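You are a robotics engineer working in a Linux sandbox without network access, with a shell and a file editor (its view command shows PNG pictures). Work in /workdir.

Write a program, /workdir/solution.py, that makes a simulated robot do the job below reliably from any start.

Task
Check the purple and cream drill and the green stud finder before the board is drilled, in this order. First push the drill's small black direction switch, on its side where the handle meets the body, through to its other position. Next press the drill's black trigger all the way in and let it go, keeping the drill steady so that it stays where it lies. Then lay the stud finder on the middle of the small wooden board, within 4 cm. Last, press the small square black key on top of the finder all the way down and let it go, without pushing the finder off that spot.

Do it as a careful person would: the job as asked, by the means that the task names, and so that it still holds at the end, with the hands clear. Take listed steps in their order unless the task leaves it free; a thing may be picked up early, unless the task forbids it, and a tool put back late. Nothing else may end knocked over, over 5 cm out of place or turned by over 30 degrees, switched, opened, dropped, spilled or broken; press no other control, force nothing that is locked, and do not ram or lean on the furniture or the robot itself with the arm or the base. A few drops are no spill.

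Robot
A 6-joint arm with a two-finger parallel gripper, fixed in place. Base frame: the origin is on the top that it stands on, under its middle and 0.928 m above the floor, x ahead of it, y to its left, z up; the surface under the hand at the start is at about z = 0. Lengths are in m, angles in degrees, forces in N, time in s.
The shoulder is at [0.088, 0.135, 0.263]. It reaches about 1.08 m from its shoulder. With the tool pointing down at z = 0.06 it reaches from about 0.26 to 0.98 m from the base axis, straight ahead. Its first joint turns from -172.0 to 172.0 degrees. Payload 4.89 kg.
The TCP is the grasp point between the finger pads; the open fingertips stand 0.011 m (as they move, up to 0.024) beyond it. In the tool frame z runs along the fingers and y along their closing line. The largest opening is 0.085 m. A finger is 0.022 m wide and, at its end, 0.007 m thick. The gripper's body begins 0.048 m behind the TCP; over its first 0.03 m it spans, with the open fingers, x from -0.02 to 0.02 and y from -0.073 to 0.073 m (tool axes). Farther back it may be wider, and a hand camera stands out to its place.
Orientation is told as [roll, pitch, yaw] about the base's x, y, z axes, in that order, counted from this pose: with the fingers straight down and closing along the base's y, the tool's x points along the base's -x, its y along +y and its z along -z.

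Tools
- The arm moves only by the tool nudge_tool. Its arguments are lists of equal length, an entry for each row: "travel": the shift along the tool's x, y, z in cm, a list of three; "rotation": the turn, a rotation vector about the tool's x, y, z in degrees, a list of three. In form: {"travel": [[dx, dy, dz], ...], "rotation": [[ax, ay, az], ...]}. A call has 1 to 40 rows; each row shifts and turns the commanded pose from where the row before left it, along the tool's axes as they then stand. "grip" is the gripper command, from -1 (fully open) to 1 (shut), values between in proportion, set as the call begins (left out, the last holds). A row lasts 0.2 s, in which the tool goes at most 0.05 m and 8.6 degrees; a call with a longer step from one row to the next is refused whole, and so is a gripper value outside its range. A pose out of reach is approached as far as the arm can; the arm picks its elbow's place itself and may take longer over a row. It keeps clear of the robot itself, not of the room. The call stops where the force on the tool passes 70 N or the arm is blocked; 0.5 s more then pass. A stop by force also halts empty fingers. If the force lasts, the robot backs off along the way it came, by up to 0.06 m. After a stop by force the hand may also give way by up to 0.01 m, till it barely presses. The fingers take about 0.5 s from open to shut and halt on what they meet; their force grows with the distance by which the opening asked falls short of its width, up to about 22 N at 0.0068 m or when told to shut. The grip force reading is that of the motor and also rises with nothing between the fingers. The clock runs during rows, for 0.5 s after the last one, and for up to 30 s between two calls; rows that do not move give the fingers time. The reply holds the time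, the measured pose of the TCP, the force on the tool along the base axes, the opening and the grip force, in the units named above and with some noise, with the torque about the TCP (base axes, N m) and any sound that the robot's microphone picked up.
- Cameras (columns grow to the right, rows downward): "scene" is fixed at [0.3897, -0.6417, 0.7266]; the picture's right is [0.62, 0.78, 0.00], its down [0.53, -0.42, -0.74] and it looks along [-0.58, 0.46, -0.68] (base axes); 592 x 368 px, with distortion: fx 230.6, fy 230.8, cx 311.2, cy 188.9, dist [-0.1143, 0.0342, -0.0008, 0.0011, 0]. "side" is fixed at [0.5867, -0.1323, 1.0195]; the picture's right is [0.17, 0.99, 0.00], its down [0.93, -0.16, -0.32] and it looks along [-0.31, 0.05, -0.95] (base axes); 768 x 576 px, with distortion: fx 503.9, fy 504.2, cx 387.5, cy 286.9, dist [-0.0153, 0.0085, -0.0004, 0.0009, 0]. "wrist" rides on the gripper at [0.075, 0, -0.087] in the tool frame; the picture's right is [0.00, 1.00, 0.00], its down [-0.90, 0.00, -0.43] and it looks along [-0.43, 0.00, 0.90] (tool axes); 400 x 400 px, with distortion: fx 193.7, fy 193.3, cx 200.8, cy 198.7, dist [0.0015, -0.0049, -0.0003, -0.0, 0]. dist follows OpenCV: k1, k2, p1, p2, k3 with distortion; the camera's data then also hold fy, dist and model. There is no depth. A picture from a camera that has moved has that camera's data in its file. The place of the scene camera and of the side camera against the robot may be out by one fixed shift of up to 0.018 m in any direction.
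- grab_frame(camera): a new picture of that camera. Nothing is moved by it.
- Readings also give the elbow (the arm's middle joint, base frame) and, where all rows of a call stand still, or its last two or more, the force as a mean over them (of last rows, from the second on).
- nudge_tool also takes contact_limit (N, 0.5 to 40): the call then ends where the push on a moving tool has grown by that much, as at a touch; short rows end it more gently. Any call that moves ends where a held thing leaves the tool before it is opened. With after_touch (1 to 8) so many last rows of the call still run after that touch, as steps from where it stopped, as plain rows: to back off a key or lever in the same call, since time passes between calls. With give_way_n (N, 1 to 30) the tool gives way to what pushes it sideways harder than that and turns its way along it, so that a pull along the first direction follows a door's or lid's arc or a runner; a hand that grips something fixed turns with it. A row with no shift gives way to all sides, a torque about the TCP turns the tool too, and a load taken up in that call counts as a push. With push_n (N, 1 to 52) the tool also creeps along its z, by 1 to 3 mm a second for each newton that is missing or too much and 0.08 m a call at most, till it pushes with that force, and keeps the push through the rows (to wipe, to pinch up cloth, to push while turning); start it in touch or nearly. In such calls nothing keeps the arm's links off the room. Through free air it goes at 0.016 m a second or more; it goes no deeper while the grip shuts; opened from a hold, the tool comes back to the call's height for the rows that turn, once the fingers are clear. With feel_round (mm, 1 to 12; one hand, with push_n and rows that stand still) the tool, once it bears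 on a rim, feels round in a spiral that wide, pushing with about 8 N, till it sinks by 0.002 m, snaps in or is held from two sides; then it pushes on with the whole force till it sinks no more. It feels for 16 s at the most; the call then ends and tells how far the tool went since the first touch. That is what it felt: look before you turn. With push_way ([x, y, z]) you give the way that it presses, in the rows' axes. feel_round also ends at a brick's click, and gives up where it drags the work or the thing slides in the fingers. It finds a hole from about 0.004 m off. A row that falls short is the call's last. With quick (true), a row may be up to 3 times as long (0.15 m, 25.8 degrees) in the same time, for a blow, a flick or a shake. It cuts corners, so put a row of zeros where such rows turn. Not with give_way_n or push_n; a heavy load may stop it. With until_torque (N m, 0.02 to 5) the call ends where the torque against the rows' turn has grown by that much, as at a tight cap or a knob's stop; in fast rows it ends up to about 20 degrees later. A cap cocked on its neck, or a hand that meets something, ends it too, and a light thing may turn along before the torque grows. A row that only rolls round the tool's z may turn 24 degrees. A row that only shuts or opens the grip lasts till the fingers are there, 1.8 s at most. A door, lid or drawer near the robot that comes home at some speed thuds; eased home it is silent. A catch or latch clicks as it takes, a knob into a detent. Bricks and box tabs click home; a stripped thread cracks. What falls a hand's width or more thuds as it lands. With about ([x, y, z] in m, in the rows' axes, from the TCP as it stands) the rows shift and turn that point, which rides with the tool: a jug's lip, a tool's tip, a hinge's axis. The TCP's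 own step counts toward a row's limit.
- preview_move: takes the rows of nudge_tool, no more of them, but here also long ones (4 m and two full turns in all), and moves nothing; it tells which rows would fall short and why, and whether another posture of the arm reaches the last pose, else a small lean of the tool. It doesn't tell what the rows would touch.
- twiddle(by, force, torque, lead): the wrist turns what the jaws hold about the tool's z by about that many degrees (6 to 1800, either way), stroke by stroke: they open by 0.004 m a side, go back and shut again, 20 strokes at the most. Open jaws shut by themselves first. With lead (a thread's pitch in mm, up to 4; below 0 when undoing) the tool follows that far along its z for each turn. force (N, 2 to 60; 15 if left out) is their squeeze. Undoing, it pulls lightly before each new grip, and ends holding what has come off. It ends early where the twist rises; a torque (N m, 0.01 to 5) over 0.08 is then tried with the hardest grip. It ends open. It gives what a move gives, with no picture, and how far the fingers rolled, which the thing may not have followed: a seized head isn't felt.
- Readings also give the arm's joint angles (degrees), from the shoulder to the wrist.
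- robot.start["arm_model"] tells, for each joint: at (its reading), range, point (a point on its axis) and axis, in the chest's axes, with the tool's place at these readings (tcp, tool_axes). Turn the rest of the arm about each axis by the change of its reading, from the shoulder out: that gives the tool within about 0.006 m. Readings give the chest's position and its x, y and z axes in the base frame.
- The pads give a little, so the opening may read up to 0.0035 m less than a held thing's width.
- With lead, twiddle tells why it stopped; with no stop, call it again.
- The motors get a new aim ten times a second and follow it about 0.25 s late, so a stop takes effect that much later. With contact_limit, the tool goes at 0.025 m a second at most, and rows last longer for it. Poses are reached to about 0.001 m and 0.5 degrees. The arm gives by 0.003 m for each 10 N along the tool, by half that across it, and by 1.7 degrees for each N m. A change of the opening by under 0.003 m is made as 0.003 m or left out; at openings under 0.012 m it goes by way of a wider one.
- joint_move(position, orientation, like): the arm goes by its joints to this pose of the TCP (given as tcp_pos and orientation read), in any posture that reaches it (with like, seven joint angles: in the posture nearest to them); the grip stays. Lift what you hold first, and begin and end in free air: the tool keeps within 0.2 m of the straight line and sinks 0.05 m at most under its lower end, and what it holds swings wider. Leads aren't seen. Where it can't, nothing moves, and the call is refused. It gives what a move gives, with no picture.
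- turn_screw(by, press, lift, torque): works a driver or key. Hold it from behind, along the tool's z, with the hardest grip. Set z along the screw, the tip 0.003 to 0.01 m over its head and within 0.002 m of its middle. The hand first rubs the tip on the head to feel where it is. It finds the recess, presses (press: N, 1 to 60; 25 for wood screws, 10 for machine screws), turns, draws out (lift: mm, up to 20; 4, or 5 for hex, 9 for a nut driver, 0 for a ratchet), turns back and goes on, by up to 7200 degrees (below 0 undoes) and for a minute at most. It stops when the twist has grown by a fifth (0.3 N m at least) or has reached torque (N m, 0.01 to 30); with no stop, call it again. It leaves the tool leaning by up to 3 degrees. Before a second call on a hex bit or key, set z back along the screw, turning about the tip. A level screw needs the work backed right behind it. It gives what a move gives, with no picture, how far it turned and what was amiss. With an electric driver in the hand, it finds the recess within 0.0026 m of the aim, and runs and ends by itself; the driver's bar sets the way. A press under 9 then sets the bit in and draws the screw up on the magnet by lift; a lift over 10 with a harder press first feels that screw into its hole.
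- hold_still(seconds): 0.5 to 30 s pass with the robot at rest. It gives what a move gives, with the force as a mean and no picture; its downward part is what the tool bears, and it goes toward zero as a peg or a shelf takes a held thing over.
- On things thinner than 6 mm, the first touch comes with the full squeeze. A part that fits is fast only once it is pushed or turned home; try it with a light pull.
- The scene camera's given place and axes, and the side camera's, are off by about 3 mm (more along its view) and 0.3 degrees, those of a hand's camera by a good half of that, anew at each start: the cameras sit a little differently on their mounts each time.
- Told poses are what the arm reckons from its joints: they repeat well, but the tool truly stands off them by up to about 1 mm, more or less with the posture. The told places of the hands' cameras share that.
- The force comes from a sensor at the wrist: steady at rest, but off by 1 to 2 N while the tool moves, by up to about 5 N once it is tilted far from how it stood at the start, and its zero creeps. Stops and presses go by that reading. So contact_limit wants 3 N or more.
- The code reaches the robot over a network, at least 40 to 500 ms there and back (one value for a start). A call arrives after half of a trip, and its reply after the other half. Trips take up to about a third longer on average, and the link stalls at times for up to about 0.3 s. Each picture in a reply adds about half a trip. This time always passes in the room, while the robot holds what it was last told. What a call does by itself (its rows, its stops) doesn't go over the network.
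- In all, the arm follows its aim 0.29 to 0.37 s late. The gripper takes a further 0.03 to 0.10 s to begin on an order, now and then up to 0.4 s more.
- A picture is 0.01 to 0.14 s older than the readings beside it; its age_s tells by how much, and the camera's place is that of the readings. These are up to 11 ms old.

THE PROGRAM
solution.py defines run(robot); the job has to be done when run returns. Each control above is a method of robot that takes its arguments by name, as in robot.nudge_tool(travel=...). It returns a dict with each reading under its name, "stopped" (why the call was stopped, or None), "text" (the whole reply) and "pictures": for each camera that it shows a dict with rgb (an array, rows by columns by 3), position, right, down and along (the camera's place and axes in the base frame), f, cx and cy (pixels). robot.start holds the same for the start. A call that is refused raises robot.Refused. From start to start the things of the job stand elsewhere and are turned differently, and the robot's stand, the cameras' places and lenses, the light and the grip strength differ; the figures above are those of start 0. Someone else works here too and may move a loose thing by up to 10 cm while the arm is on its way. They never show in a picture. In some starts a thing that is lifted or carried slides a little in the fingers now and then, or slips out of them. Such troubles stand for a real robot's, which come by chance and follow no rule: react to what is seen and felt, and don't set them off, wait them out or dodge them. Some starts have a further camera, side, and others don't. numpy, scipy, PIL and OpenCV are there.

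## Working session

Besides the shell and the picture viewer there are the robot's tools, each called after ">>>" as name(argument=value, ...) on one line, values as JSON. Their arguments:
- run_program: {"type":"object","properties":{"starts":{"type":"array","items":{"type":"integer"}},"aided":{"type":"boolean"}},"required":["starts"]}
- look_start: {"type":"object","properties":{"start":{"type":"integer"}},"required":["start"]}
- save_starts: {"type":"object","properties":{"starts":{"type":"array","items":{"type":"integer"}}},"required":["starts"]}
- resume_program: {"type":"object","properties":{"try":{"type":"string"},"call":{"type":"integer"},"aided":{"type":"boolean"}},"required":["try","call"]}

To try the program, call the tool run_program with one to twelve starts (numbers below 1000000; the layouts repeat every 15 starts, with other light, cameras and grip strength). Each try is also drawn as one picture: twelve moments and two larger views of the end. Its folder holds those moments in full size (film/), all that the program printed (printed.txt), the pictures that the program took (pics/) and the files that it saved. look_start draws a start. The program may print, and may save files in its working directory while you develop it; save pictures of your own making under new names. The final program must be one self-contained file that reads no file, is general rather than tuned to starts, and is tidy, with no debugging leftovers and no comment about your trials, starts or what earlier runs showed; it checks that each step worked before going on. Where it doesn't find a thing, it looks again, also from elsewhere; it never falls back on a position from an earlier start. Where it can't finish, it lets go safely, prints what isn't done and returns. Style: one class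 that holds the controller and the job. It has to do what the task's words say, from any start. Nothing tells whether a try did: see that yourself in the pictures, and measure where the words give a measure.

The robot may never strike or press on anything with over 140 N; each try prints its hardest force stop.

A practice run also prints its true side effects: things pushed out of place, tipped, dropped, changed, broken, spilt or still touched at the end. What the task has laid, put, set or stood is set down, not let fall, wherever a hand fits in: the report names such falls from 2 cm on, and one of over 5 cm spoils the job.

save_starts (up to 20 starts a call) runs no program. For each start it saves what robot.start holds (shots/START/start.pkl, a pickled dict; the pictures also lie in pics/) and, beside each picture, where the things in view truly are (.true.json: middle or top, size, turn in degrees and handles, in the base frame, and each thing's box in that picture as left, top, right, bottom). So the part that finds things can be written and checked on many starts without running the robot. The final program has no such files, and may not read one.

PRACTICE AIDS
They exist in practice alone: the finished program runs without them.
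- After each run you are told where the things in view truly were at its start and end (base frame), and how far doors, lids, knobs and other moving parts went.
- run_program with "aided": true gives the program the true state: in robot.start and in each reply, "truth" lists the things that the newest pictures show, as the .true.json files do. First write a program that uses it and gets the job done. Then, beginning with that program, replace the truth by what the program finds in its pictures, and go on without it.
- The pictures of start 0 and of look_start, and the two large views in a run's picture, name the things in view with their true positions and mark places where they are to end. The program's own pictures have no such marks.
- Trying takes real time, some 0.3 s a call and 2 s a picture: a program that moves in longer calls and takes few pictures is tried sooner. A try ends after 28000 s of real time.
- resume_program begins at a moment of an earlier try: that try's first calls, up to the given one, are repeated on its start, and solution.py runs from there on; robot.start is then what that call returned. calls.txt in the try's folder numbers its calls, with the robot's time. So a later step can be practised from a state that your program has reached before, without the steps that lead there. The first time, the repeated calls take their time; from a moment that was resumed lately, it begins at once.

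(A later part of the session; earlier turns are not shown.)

View /workdir/v/all_side.png

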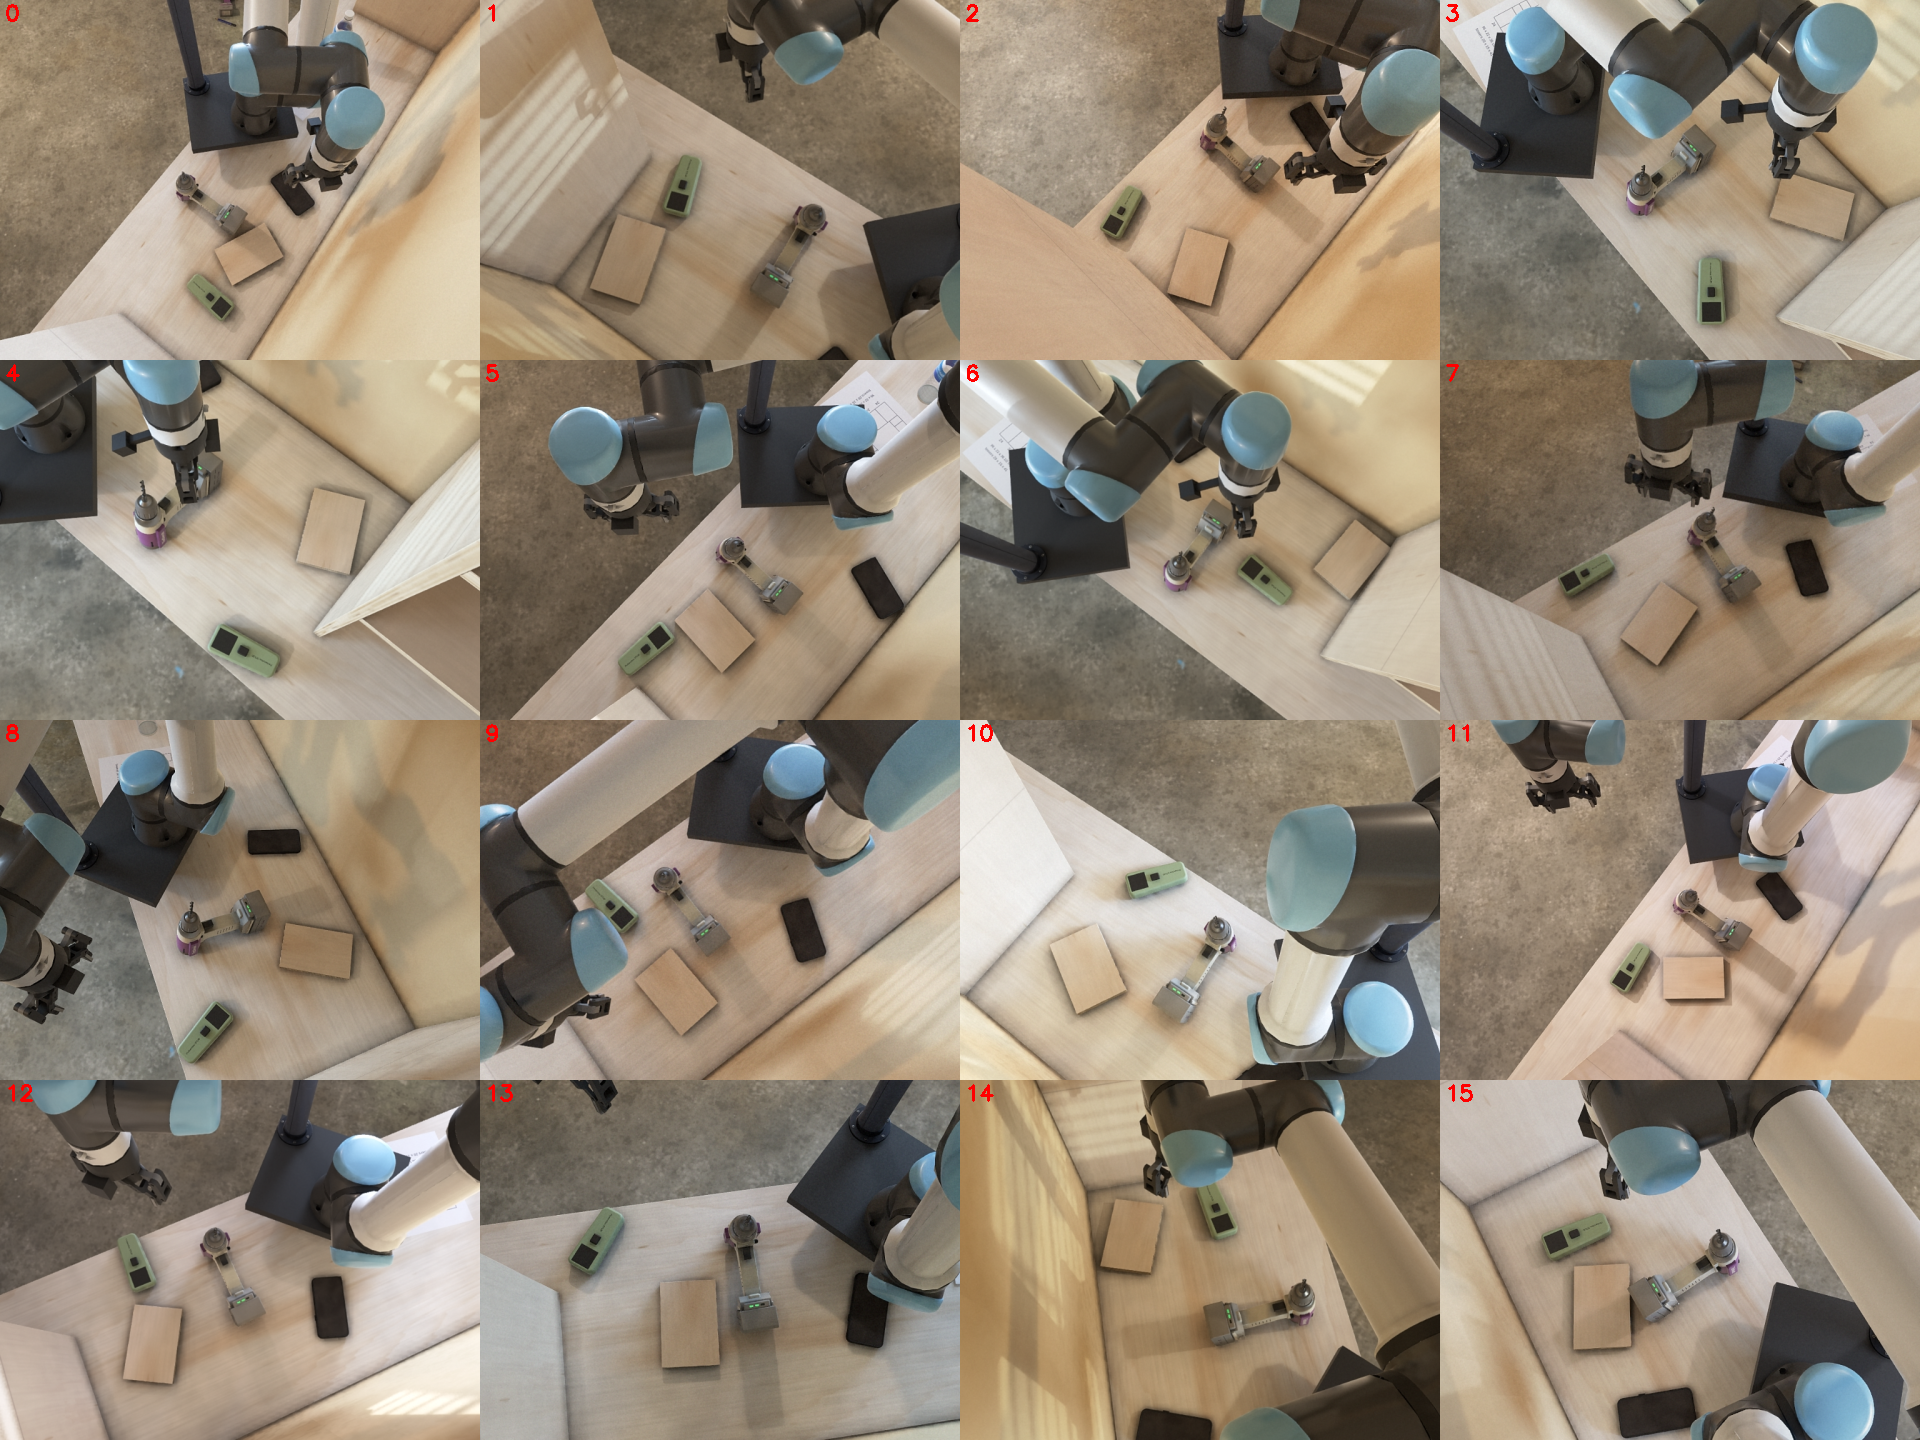

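View /workdir/v/all_scene.png

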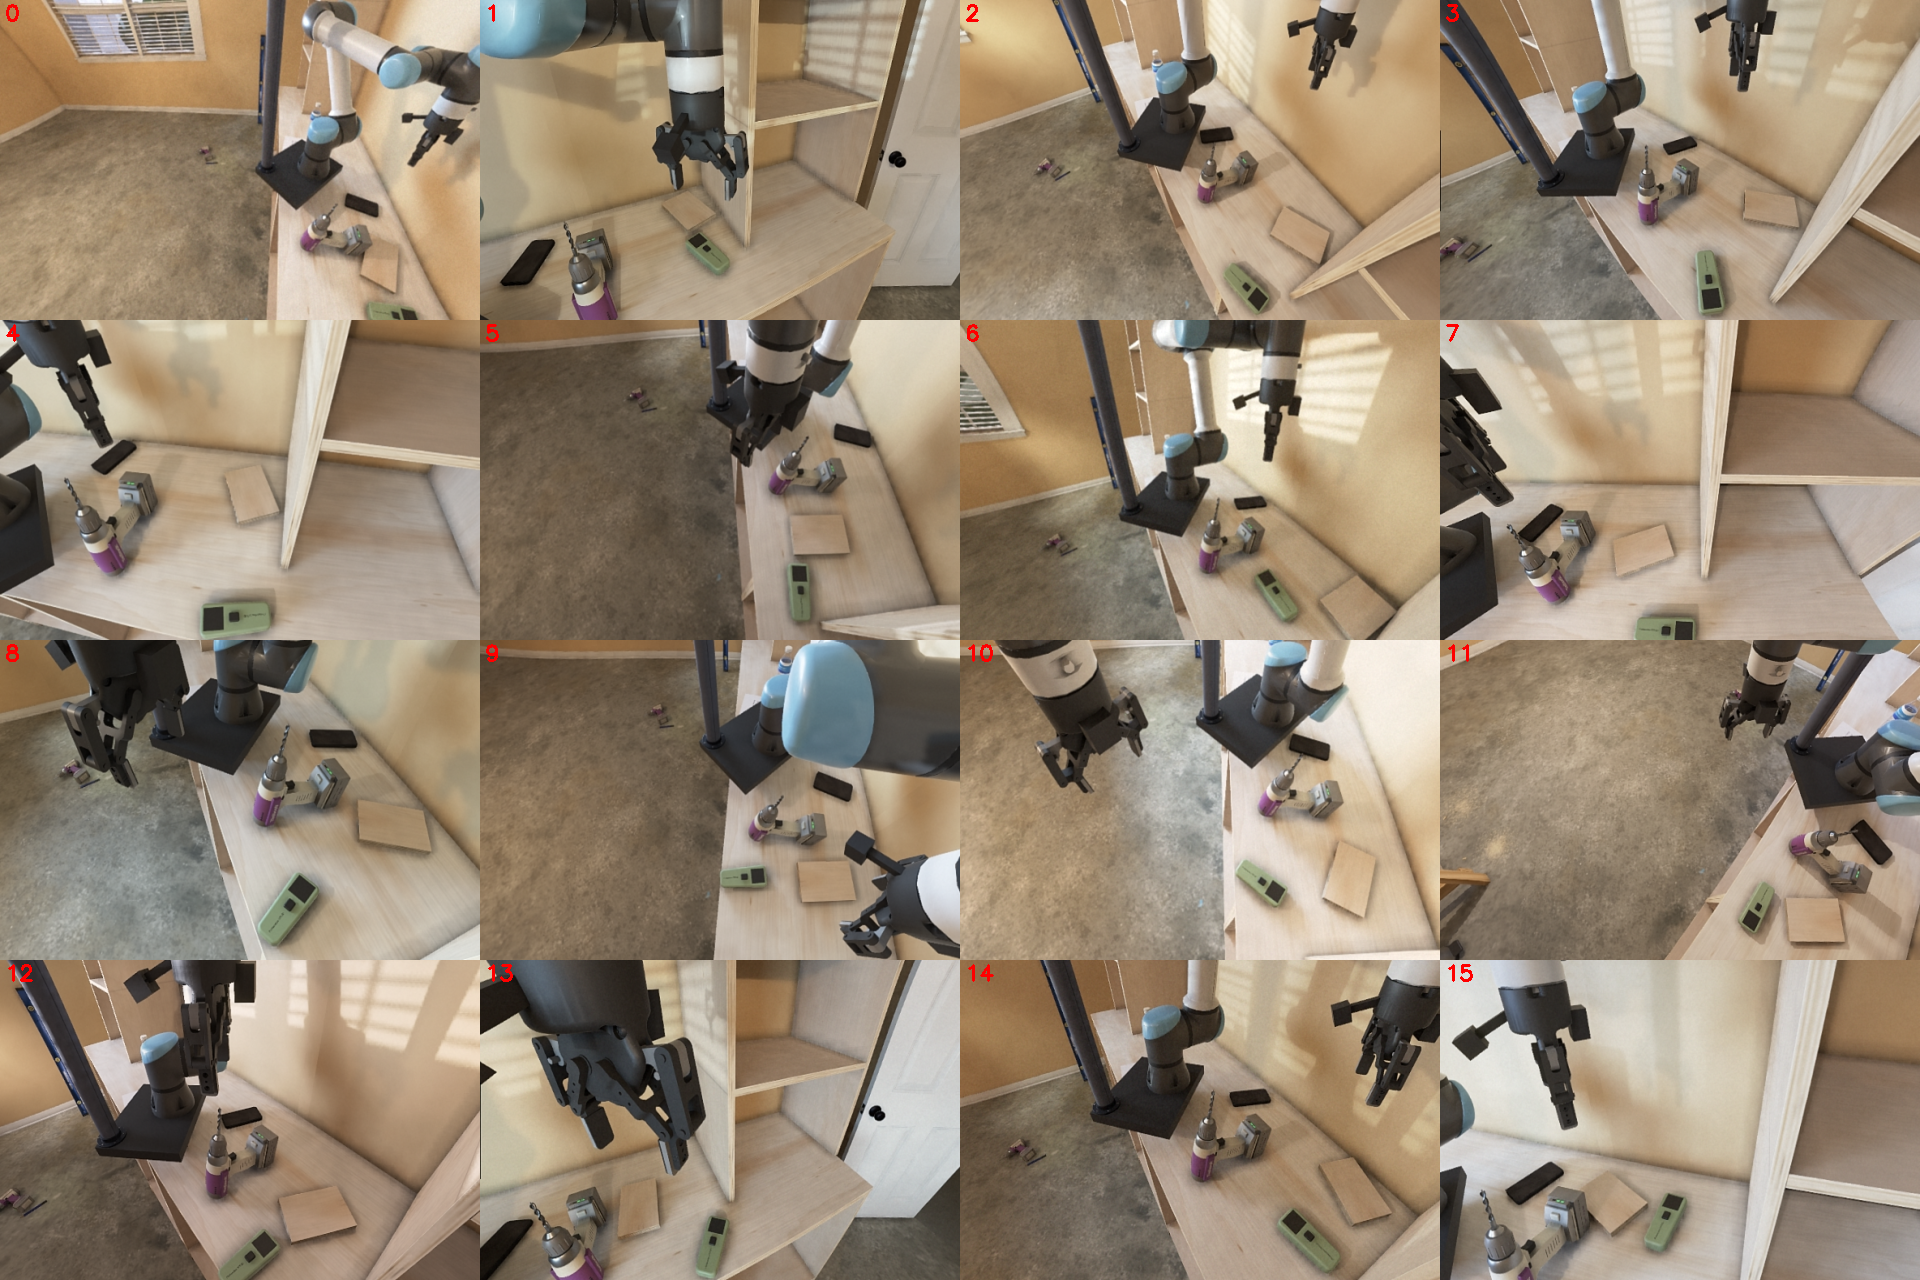

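View /workdir/v/all_wrist.png

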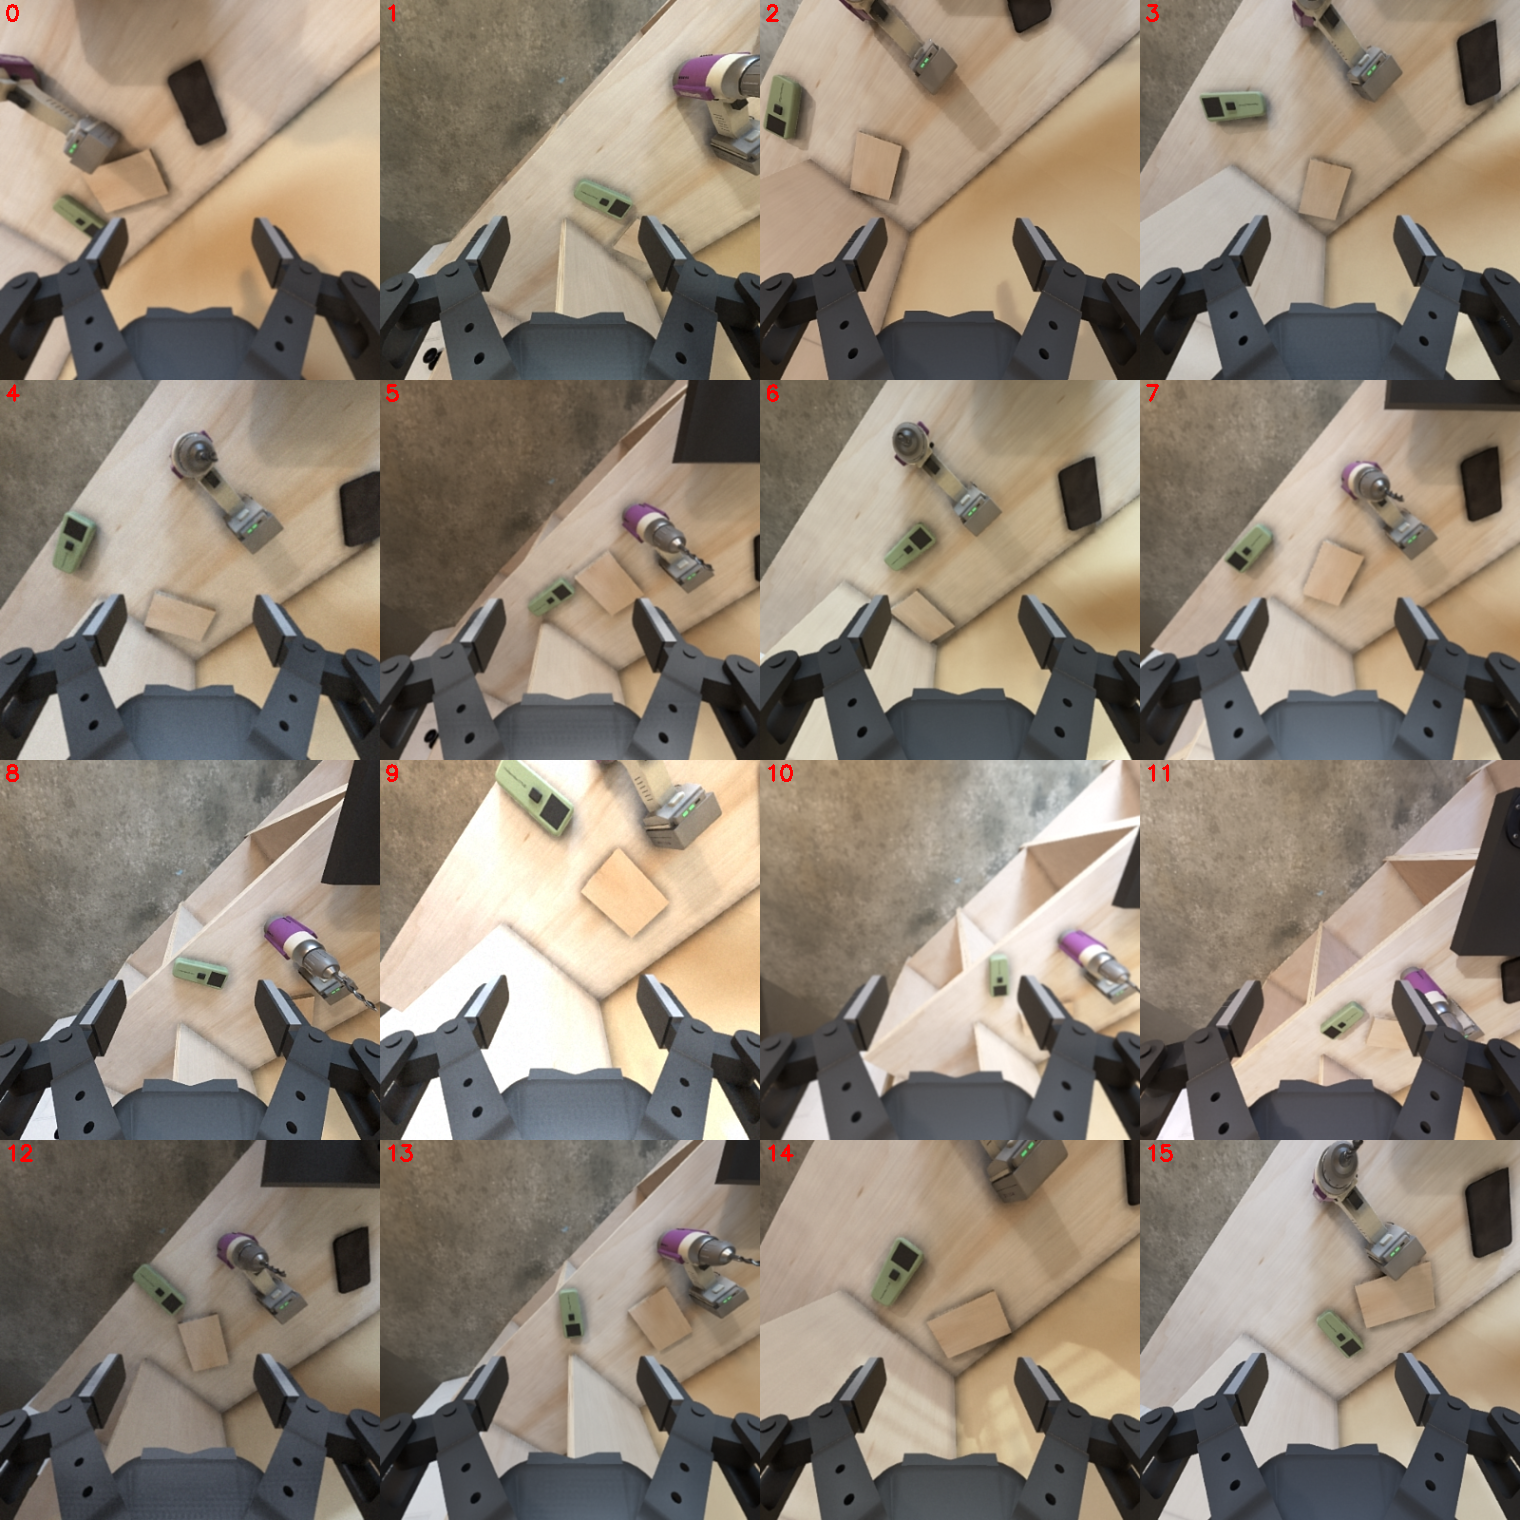

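```bash
cd /workdir; cat > lib.py <<'E'
import cv2,numpy as np,json,glob,pickle
def load(s): return pickle.load(open(f'shots/{s}/start.pkl','rb'))
def truth(s):
    T={}
    for f in glob.glob(f'shots/{s}/pics/*.true.json'):
        for t in json.load(open(f))['things']: T[t['name']]=t
    return T
def loadpic(path):
    d=json.load(open(path[:-4]+'.json'))
    for k in('position','right','down','along','dist'): d[k]=np.array(d[k],float)
    d['rgb']=cv2.imread(path)[:,:,::-1].copy()
    return d
def project(p,X):
    X=np.asarray(X,float)-p['position']
    z=X@p['along']; z=np.where(z>1e-3,z,np.nan)
    x=X@p['right']/z; y=X@p['down']/z
    k1,k2,p1,p2,k3=p['dist']; r=x*x+y*y
    g=1+k1*r+k2*r*r+k3*r**3
    xd=x*g+2*p1*x*y+p2*(r+2*x*x); yd=y*g+p1*(r+2*y*y)+2*p2*x*y
    return np.stack([p['cx']+p['f']*xd,p['cy']+p['fy']*yd],-1)
def ray(p,uv):
    K=np.array([[p['f'],0,p['cx']],[0,p['fy'],p['cy']],[0,0,1]])
    n=cv2.undistortPoints(np.asarray(uv,float).reshape(-1,1,2),K,p['dist']).reshape(-1,2)
    d=n[:,:1]*p['right']+n[:,1:]*p['down']+p['along']
    return d/np.linalg.norm(d,axis=1,keepdims=True)
def onz(p,uv,z):
    d=ray(p,uv); return p['position']+d*((z-p['position'][2])/d[:,2:])
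def ortho(p,z=0,x0=-0.1,x1=1.0,y0=-0.8,y1=0.4,res=0.002):
    xs=np.arange(x0,x1,res); ys=np.arange(y1,y0,-res)
    X,Y=np.meshgrid(xs,ys)
    uv=np.nan_to_num(project(p,np.stack([X,Y,np.full_like(X,z)],-1)),nan=-1).astype(np.float32)
    return cv2.remap(p['rgb'],uv[...,0],uv[...,1],cv2.INTER_LINEAR)
E
python3 -c "
from lib import *
ims=[]
for s in (0,3,4,8,10,13):
    o=ortho(load(s)['pictures']['side'])[:,:,::-1].copy()
    for x in np.arange(0,1,.1):
        u=int((x+.1)/.002); cv2.line(o,(u,0),(u,600),(255,0,0),1); cv2.putText(o,'%.1f'%x,(u,12),0,.4,(0,0,255))
    for y in np.arange(-.7,.4,.1):
        v=int((.4-y)/.002); cv2.line(o,(0,v),(550,v),(255,0,0),1); cv2.putText(o,'%.1f'%y,(0,v),0,.4,(0,0,255))
    ims.append(o)
cv2.imwrite('v/o.png',np.vstack([np.hstack(ims[:3]),np.hstack(ims[3:])]))
"
```

```text
(no output)
```

View /workdir/v/o.png

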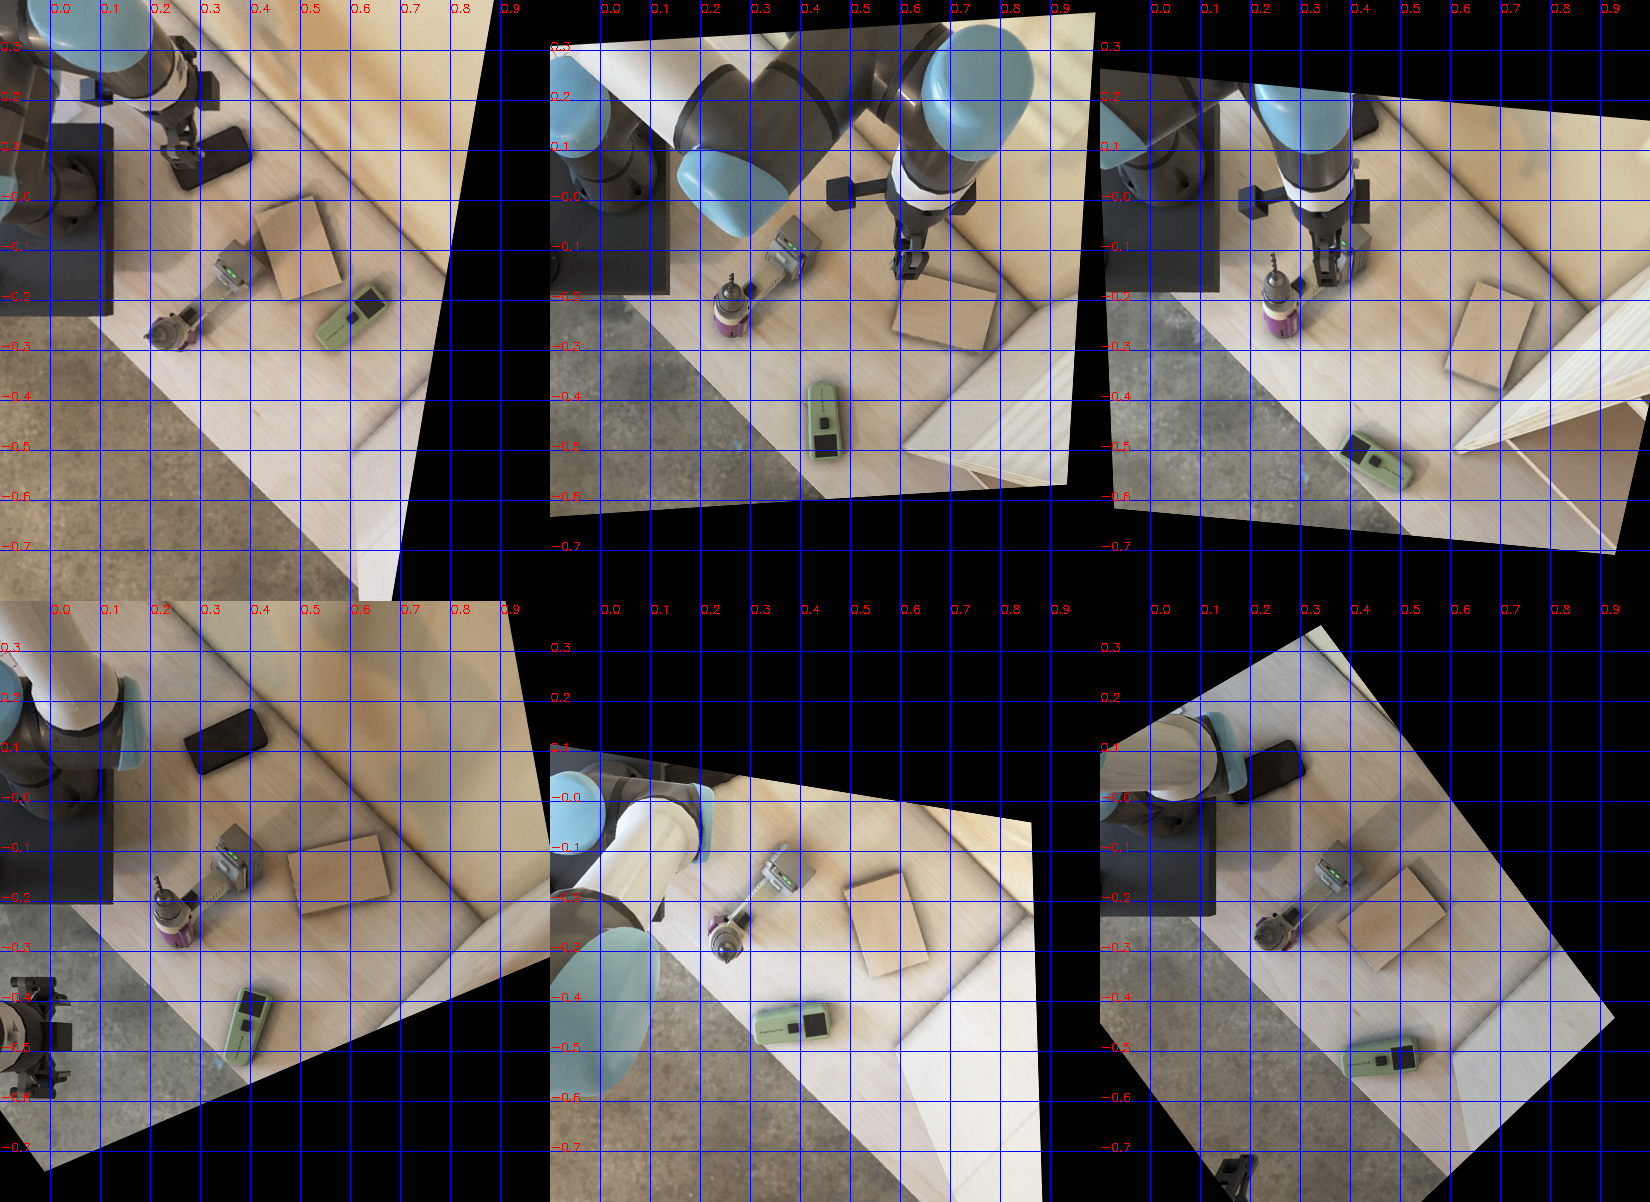

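```bash
cd /workdir; cat > base.py <<'E'
import numpy as np, cv2, time
from scipy.spatial.transform import Rotation as Rot
R0=np.diag([-1.,1,-1])
def unit(v):
    v=np.asarray(v,float); return v/np.linalg.norm(v)
def frame(z,x):
    z=unit(z); x=np.asarray(x,float); x=unit(x-z*(x@z)); return np.column_stack([x,np.cross(z,x),z])
class C:
    def __init__(s,robot):
        s.r=robot; s.take(robot.start); s.truth={}; s.upd(robot.start)
    def upd(s,r):
        for t in (r.get('truth') or []):
            if isinstance(t,dict): s.truth[t['name']]=t
    def take(s,r):
        s.last=r
        if 'tcp_pos' in r:
            s.p=np.array(r['tcp_pos'],float); s.R=Rot.from_euler('xyz',r['orientation'],degrees=True).as_matrix()@R0
        return r
    def rows(s,p,R,step=0.045,ang=8,p0=None,Ra=None):
        p0=s.p if p0 is None else p0; Ra=s.R if Ra is None else Ra
        rv=Rot.from_matrix(Ra.T@R).as_rotvec()
        n=max(1,int(np.ceil(max(np.linalg.norm(p-p0)/step,np.degrees(np.linalg.norm(rv))/ang))))
        T=[];Q=[]
        for i in range(n):
            Ri=Ra@Rot.from_rotvec(rv*i/n).as_matrix()
            T.append((Ri.T@(p-p0)/n*100).tolist()); Q.append(np.degrees(rv/n).tolist())
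        return T,Q
    def go(s,p,R=None,step=0.045,v=True,**k):
        p=np.asarray(p,float); R=s.R if R is None else R
        T,Q=s.rows(p,R,step)
        for i in range(0,len(T),40):
            r=s.take(s.r.nudge_tool(travel=T[i:i+40],rotation=Q[i:i+40],**k)); s.upd(r)
            if r['stopped']: break
        if v: print('go',np.round(p,4),'err',np.round((s.p-p)*1000,1),'ang %.1f'%np.degrees(Rot.from_matrix(s.R.T@R).magnitude()),'F',r['force'],'t',r['time_s'],r['stopped'],'J',r['joint angles'],'open',r['opening'],list(r.get('pictures',{})))
        return r
    def grip(s,g):
        r=s.take(s.r.nudge_tool(travel=[[0,0,0]],rotation=[[0,0,0]],grip=g)); return r
    def snap(s,cam='wrist'):
        r=s.r.grab_frame(camera=cam); s.upd(r); return r['pictures'][cam]
E
cat > e1.py <<'E'
def run(robot):
    c=C(robot)
    print(type(robot.start['truth']), [m for m in dir(robot) if m[0]!='_'])
    O=np.array([0.284,-0.231,0]); a=np.radians(137); ex=np.array([np.cos(a),np.sin(a),0]); ez=np.array([0,0,1.]); ey=np.cross(ez,ex)
    D=lambda x,y,z:O+x*ex+y*ey+z*ez
    V=lambda x,y,z:x*ex+y*ey+z*ez
    r=c.go([c.p[0],c.p[1],0.38]); print(r['text']); print(r.keys())
    # vertical looks
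    for (x,y,z,hx) in [(0,-0.06,0.34,V(1,0,0)),(0.08,-0.05,0.32,V(1,0,0)),(-0.12,-0.05,0.32,V(1,0,0)),(-0.1,-0.05,0.32,V(0,1,0)),(0,-0.12,0.32,V(0,1,0)),(0.0,0.0,0.33,V(0,1,0)),(0,0.1,0.32,V(0,1,0)),(0,0.1,0.22,V(0,1,0)),(0.07,0.07,0.22,V(1,1,0)),(0.09,0.0,0.2,V(1,0.3,0)),(0.08,-0.04,0.17,V(1,0,0)),(0.08,-0.04,0.33,V(1,0,0))]:
        r=c.go(D(x,y,z),frame([0,0,-1],hx)); 
        p=c.snap()
    print(robot.grab_frame(camera='wrist').keys())
E
cat base.py e1.py > solution.py
```

```text
(no output)
```

>>> run_program(starts=[3], aided=true)

```text
start 3: the program ran to its end; ended at 25 s after 26 calls; force stops 0; side effects: none; picture: runs/002_start3/film.png
truly, at the start (base frame, m): cordless drill direction switch middle [0.281, -0.228, 0.087], slid to 0.004 (shut -0.004, open 0.004); cordless drill trigger middle [0.301, -0.213, 0.1], slid to -0.0 (shut 0.0, open 0.008); stud finder middle [0.441, -0.452, 0.014], turned -86.0 degrees; stain sample board middle [0.678, -0.236, 0.009], turned -15.0 degrees; stud finder key middle [0.441, -0.455, 0.029], slid to -0.0 (shut 0.0, open 0.003); cordless drill chuck middle [0.276, -0.24, 0.173], turned to -0.0 degrees (shut 0.0, open 360.0); cordless drill battery middle [0.384, -0.126, 0.055], turned 137.0 degrees; cordless drill middle [0.308, -0.205, 0.067], turned 137.0 degrees
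truly, at the end (base frame, m): cordless drill direction switch middle [0.281, -0.228, 0.087], slid to 0.004 (shut -0.004, open 0.004); cordless drill trigger middle [0.301, -0.213, 0.1], slid to -0.0 (shut 0.0, open 0.008); stud finder middle [0.441, -0.452, 0.014], turned -86.0 degrees; stain sample board middle [0.678, -0.236, 0.009], turned -15.0 degrees; stud finder key middle [0.441, -0.455, 0.029], slid to -0.0 (shut 0.0, open 0.003); cordless drill chuck middle [0.276, -0.24, 0.173], turned to -0.0 degrees (shut 0.0, open 360.0); cordless drill middle [0.308, -0.205, 0.067], turned 137.0 degrees; cordless drill battery middle [0.384, -0.126, 0.055], turned 137.0 degrees; phone middle [0.357, 0.13, 0.006], turned -65.0 degrees
truly, parts that move: cordless drill direction switch slides from -4 (shut) to 4 (open) mm: 4 at the start, 4 to 4 on the way, 4 at the end; cordless drill trigger slides from 0 (shut) to 8 (open) mm: -0 at the start, -0 to -0 on the way, -0 at the end; stud finder key slides from 0 (shut) to 3 (open) mm: -0 at the start, -0 to -0 on the way, -0 at the end; cordless drill chuck turns from 0 (shut) to 360 (open) degrees: -0 at the start, -0 to -0 on the way, -0 at the end
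ntation: [0.0, 0.0, 0.1]
force: [-0.3, -0.5, 0.4]
ft_torque: [0.07, -0.04, 0.0]
opening: 0.0852
grip_force: 0.1
joint angles: [-41.1, -1.2, 0.0, 100.9, 99.7, 90.0, -41.1]
elbow: [0.058, 0.0108, 0.6881]
joints allow a turn about the tool's z of: [210.0, -130.0]
chest position: [0.0002, 0.0001, 0.2631]
chest axes: [[1.0, 0.0, 0.0], [0.0, 1.0, 0.0], [0.0, 0.0, 1.0]]
dict_keys(['stopped', 'text', 'time_s', 'tcp_pos', 'orientation', 'force', 'ft_torque', 'opening', 'grip_force', 'joint angles', 'elbow', "joints allow a turn about the tool's z of", 'chest position', 'chest axes', 'truth', 'pictures'])
go [ 0.3249 -0.1871  0.34  ] err [-0.4  0.4 -0.1] ang 0.2 F [-0.4, -0.1, -0.1] t 3.0 None J [-59.7, -26.9, 0.0, 125.7, 98.7, 89.9, -16.9] open 0.0852 []
go [ 0.2596 -0.1399  0.32  ] err [ 0.7  0.1 -0.2] ang 0.5 F [0.1, 0.2, 0.2] t 4.5 None J [-68.1, -42.8, 0.0, 134.8, 92.4, 90.1, -24.7] open 0.0852 []
go [ 0.4059 -0.2763  0.32  ] err [ 0.2  0.5 -0.8] ang 0.2 F [-1.0, 0.3, -0.4] t 6.5 None J [-56.1, -6.6, 0.0, 115.0, 108.1, 90.0, -13.2] open 0.0852 []
go [ 0.3912 -0.2626  0.32  ] err [-0.5  0.1  0.8] ang 0.1 F [0.1, -0.1, -0.4] t 9.9 None J [-57.0, -9.9, 0.0, 117.5, 107.6, 89.9, -104.1] open 0.0852 []
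go [ 0.3658 -0.1432  0.32  ] err [-0.1 -0.7  0.1] ang 0.1 F [-0.8, -0.3, 0.2] t 11.6 None J [-48.6, -23.9, 0.0, 127.1, 103.3, 90.0, -95.6] open 0.0852 []
go [ 0.284 -0.231  0.33 ] err [-0.1 -0.1 -0.8] ang 0.3 F [-0.3, 0.0, 0.1] t 13.2 None J [-70.8, -27.0, 0.0, 127.3, 100.1, 89.7, -117.8] open 0.0852 []
go [ 0.2158 -0.3041  0.32  ] err [-0.1  0.3  0.8] ang 0.2 F [0.3, 0.4, 0.2] t 14.9 None J [-85.9, -23.2, 0.0, 126.6, 103.5, 90.1, -133.0] open 0.0852 []
go [ 0.2158 -0.3041  0.22  ] err [-0.   0.6  0.4] ang 0.2 F [-0.4, -0.4, 0.3] t 16.6 None J [-85.8, -16.1, 0.0, 138.3, 122.3, 90.3, -132.8] open 0.0852 []
go [ 0.1851 -0.2345  0.22  ] err [ 0.7 -0.4 -0.6] ang 0.4 F [-0.2, -0.2, 0.1] t 18.8 None J [-92.5, -32.6, 0.0, 146.6, 114.0, 89.6, -94.4] open 0.0852 []
go [ 0.2182 -0.1696  0.2   ] err [-0.3  0.2 -0.1] ang 0.6 F [-0.1, -0.2, 0.3] t 20.6 None J [-81.9, -39.8, 0.0, 151.8, 111.7, 90.3, -55.3] open 0.0852 []
go [ 0.2528 -0.1472  0.17  ] err [-0.1 -0.4 -0.1] ang 0.2 F [-0.1, -0.5, 0.3] t 22.3 None J [-70.9, -32.7, 0.0, 154.9, 122.3, 90.0, -28.0] open 0.0852 []
go [ 0.2528 -0.1472  0.33  ] err [ 0.3  0.1 -0.2] ang 0.2 F [-0.8, 0.4, -0.1] t 24.1 None J [-70.8, -43.1, 0.0, 133.4, 90.5, 90.0, -27.9] open 0.0852 []
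dict_keys(['stopped', 'text', 'taken', 'truth', 'pictures'])
```

```bash
cd /workdir; ls runs/002_start3 runs/002_start3/pics; head -20 runs/002_start3/printed.txt; cat > sheet.py <<'E'
import sys,glob,cv2,numpy as np
def sheet(fs,out,cols=4,sz=None):
    ims=[]
    for f in fs:
        im=cv2.imread(f) if isinstance(f,str) else f
        if sz: im=cv2.resize(im,sz,interpolation=cv2.INTER_CUBIC if sz[0]>im.shape[1] else cv2.INTER_AREA)
        if isinstance(f,str): cv2.putText(im,f.split('/')[-1][:9],(3,14),0,.5,(0,0,255),1)
        ims.append(im)
    while len(ims)%cols: ims.append(np.zeros_like(ims[0]))
    cv2.imwrite(out,np.vstack([np.hstack(ims[i:i+cols]) for i in range(0,len(ims),cols)]))
if __name__=='__main__':
    sheet(sys.argv[3:],'v/s.png',int(sys.argv[1]),(int(sys.argv[2]),)*2)
E
python3 sheet.py 4 400 $(ls runs/002_start3/pics/*wrist.png | tail -13 | head -12)
```

```text
runs/002_start3:
calls.txt
film
film.png
pics
printed.txt
solution.py

runs/002_start3/pics:
000_scene.json
000_scene.png
000_side.json
000_side.png
000_wrist.json
000_wrist.png
003_wrist.json
003_wrist.png
005_wrist.json
005_wrist.png
008_wrist.json
008_wrist.png
010_wrist.json
010_wrist.png
013_wrist.json
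013_wrist.png
015_wrist.json
015_wrist.png
017_wrist.json
017_wrist.png
019_wrist.json
019_wrist.png
022_wrist.json
022_wrist.png
024_wrist.json
024_wrist.png
027_wrist.json
027_wrist.png
029_wrist.json
029_wrist.png
030_wrist.json
030_wrist.png
<class 'list'> ['Refused', 'start']
go [ 0.5078 -0.2122  0.38  ] err [ 0.3 -0.4  0.1] ang 0.1 F [-0.3, -0.5, 0.4] t 1.0 None J [-41.1, -1.2, 0.0, 100.9, 99.7, 90.0, -41.1] open 0.0852 []
time_s: 1.0
tcp_pos: [0.5081, -0.2126, 0.3801]
orientation: [0.0, 0.0, 0.1]
force: [-0.3, -0.5, 0.4]
ft_torque: [0.07, -0.04, 0.0]
opening: 0.0852
grip_force: 0.1
joint angles: [-41.1, -1.2, 0.0, 100.9, 99.7, 90.0, -41.1]
elbow: [0.058, 0.0108, 0.6881]
joints allow a turn about the tool's z of: [210.0, -130.0]
chest position: [0.0002, 0.0001, 0.2631]
chest axes: [[1.0, 0.0, 0.0], [0.0, 1.0, 0.0], [0.0, 0.0, 1.0]]
dict_keys(['stopped', 'text', 'time_s', 'tcp_pos', 'orientation', 'force', 'ft_torque', 'opening', 'grip_force', 'joint angles', 'elbow', "joints allow a turn about the tool's z of", 'chest position', 'chest axes', 'truth', 'pictures'])
go [ 0.3249 -0.1871  0.34  ] err [-0.4  0.4 -0.1] ang 0.2 F [-0.4, -0.1, -0.1] t 3.0 None J [-59.7, -26.9, 0.0, 125.7, 98.7, 89.9, -16.9] open 0.0852 []
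go [ 0.2596 -0.1399  0.32  ] err [ 0.7  0.1 -0.2] ang 0.5 F [0.1, 0.2, 0.2] t 4.5 None J [-68.1, -42.8, 0.0, 134.8, 92.4, 90.1, -24.7] open 0.0852 []
go [ 0.4059 -0.2763  0.32  ] err [ 0.2  0.5 -0.8] ang 0.2 F [-1.0, 0.3, -0.4] t 6.5 None J [-56.1, -6.6, 0.0, 115.0, 108.1, 90.0, -13.2] open 0.0852 []
go [ 0.3912 -0.2626  0.32  ] err [-0.5  0.1  0.8] ang 0.1 F [0.1, -0.1, -0.4] t 9.9 None J [-57.0, -9.9, 0.0, 117.5, 107.6, 89.9, -104.1] open 0.0852 []
go [ 0.3658 -0.1432  0.32  ] err [-0.1 -0.7  0.1] ang 0.1 F [-0.8, -0.3, 0.2] t 11.6 None J [-48.6, -23.9, 0.0, 127.1, 103.3, 90.0, -95.6] open 0.0852 []
```

View /workdir/v/s.png

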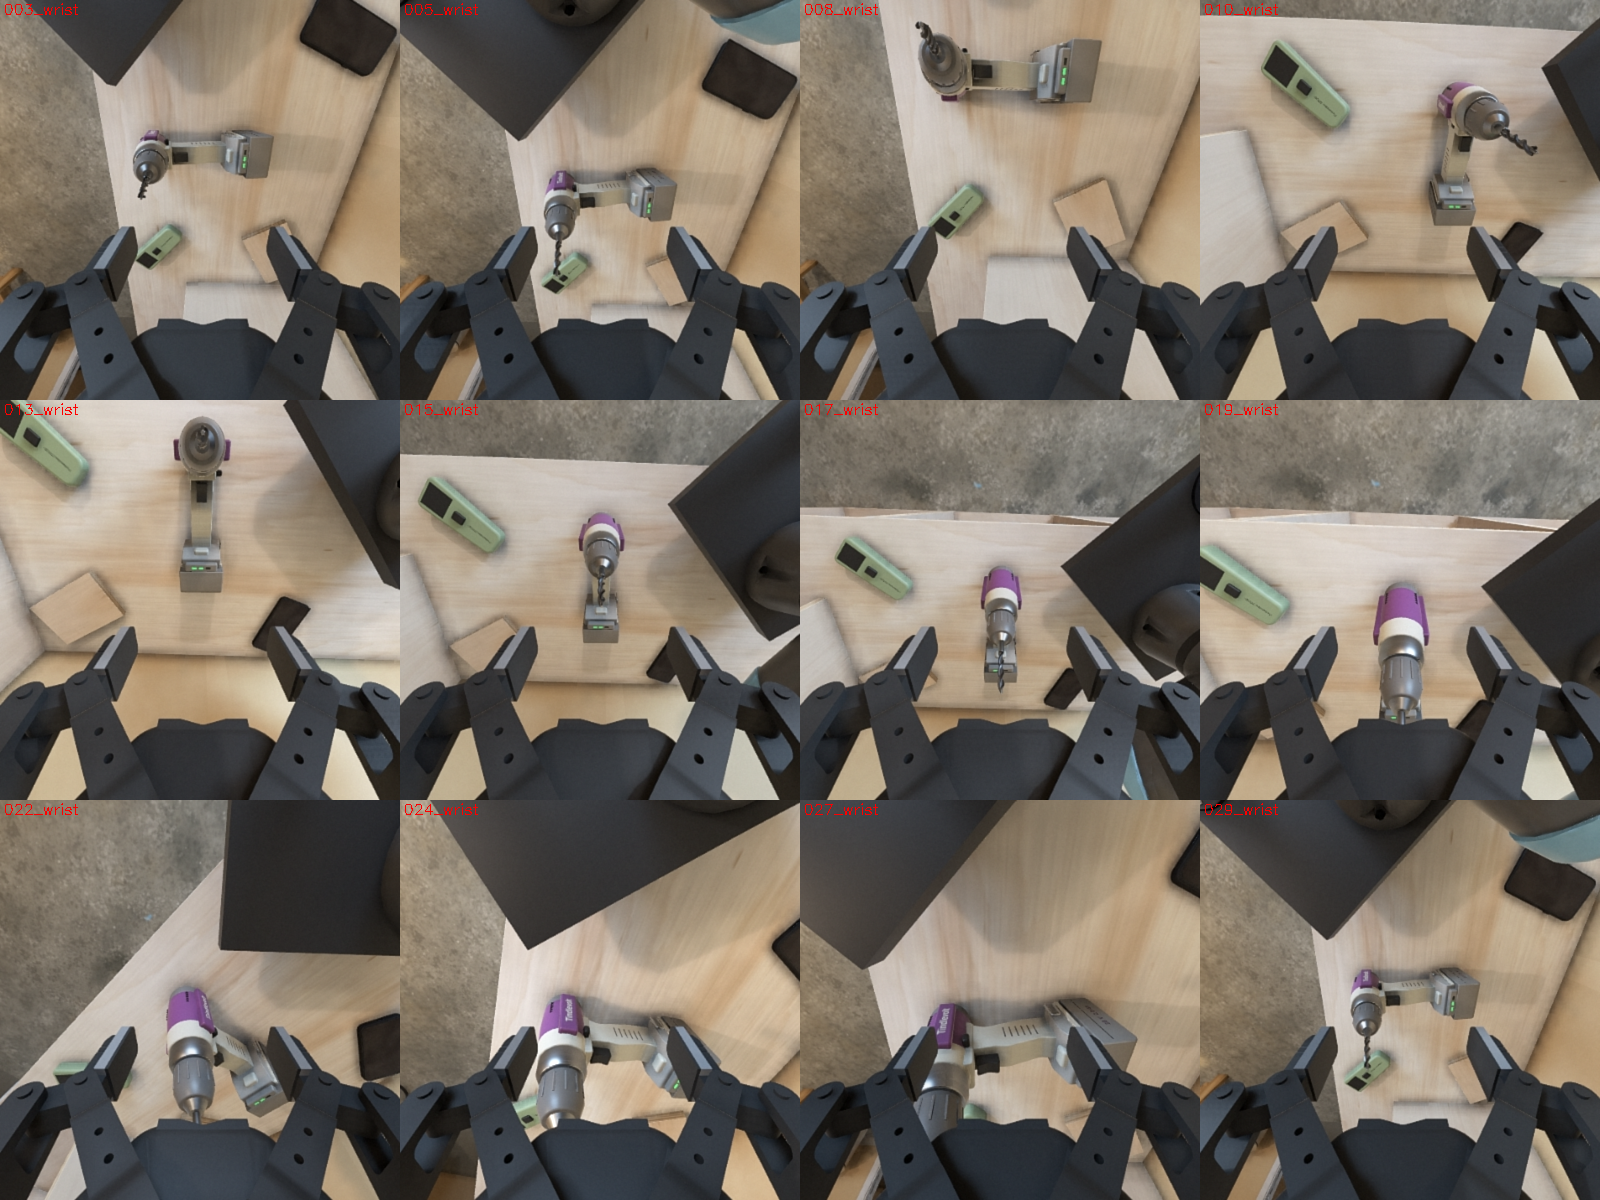

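```bash
cd /workdir; cat >> lib.py <<'E'
O=np.array([0.284,-0.231,0]); _a=np.radians(137); ex=np.array([np.cos(_a),np.sin(_a),0]); ez=np.array([0,0,1.]); ey=np.cross(ez,ex)
RD=np.column_stack([ex,ey,ez])
def D(*a): return O+np.array(a if len(a)==3 else a[0])@RD.T
def toD(X): return (np.asarray(X)-O)@RD
def crop(p,X,half=50,k=5,marks=()):
    c=project(p,X); M=np.array([[k,0,k*(half-c[0])],[0,k,k*(half-c[1])]])
    im=cv2.warpAffine(p['rgb'][:,:,::-1].copy(),M,(2*half*k,2*half*k),flags=cv2.INTER_CUBIC)
    for m in marks:
        u=(project(p,m)-c+half)*k
        if np.isfinite(u).all(): cv2.circle(im,(int(u[0]),int(u[1])),2,(0,255,255),-1)
    return im
E
python3 -c "
from lib import *
from sheet import sheet
mk=[[0.263,-0.212,0.087],[0.302,-0.212,0.106],[0.276,-0.24,0.173]]
ims=[crop(loadpic(f'runs/002_start3/pics/{n:03d}_wrist.png'),D(0,-0.02,0.09),50,5,mk) for n in (3,8,13,22,24,27)]
sheet(ims,'v/s.png',3)
"
```

```text
(no output)
```

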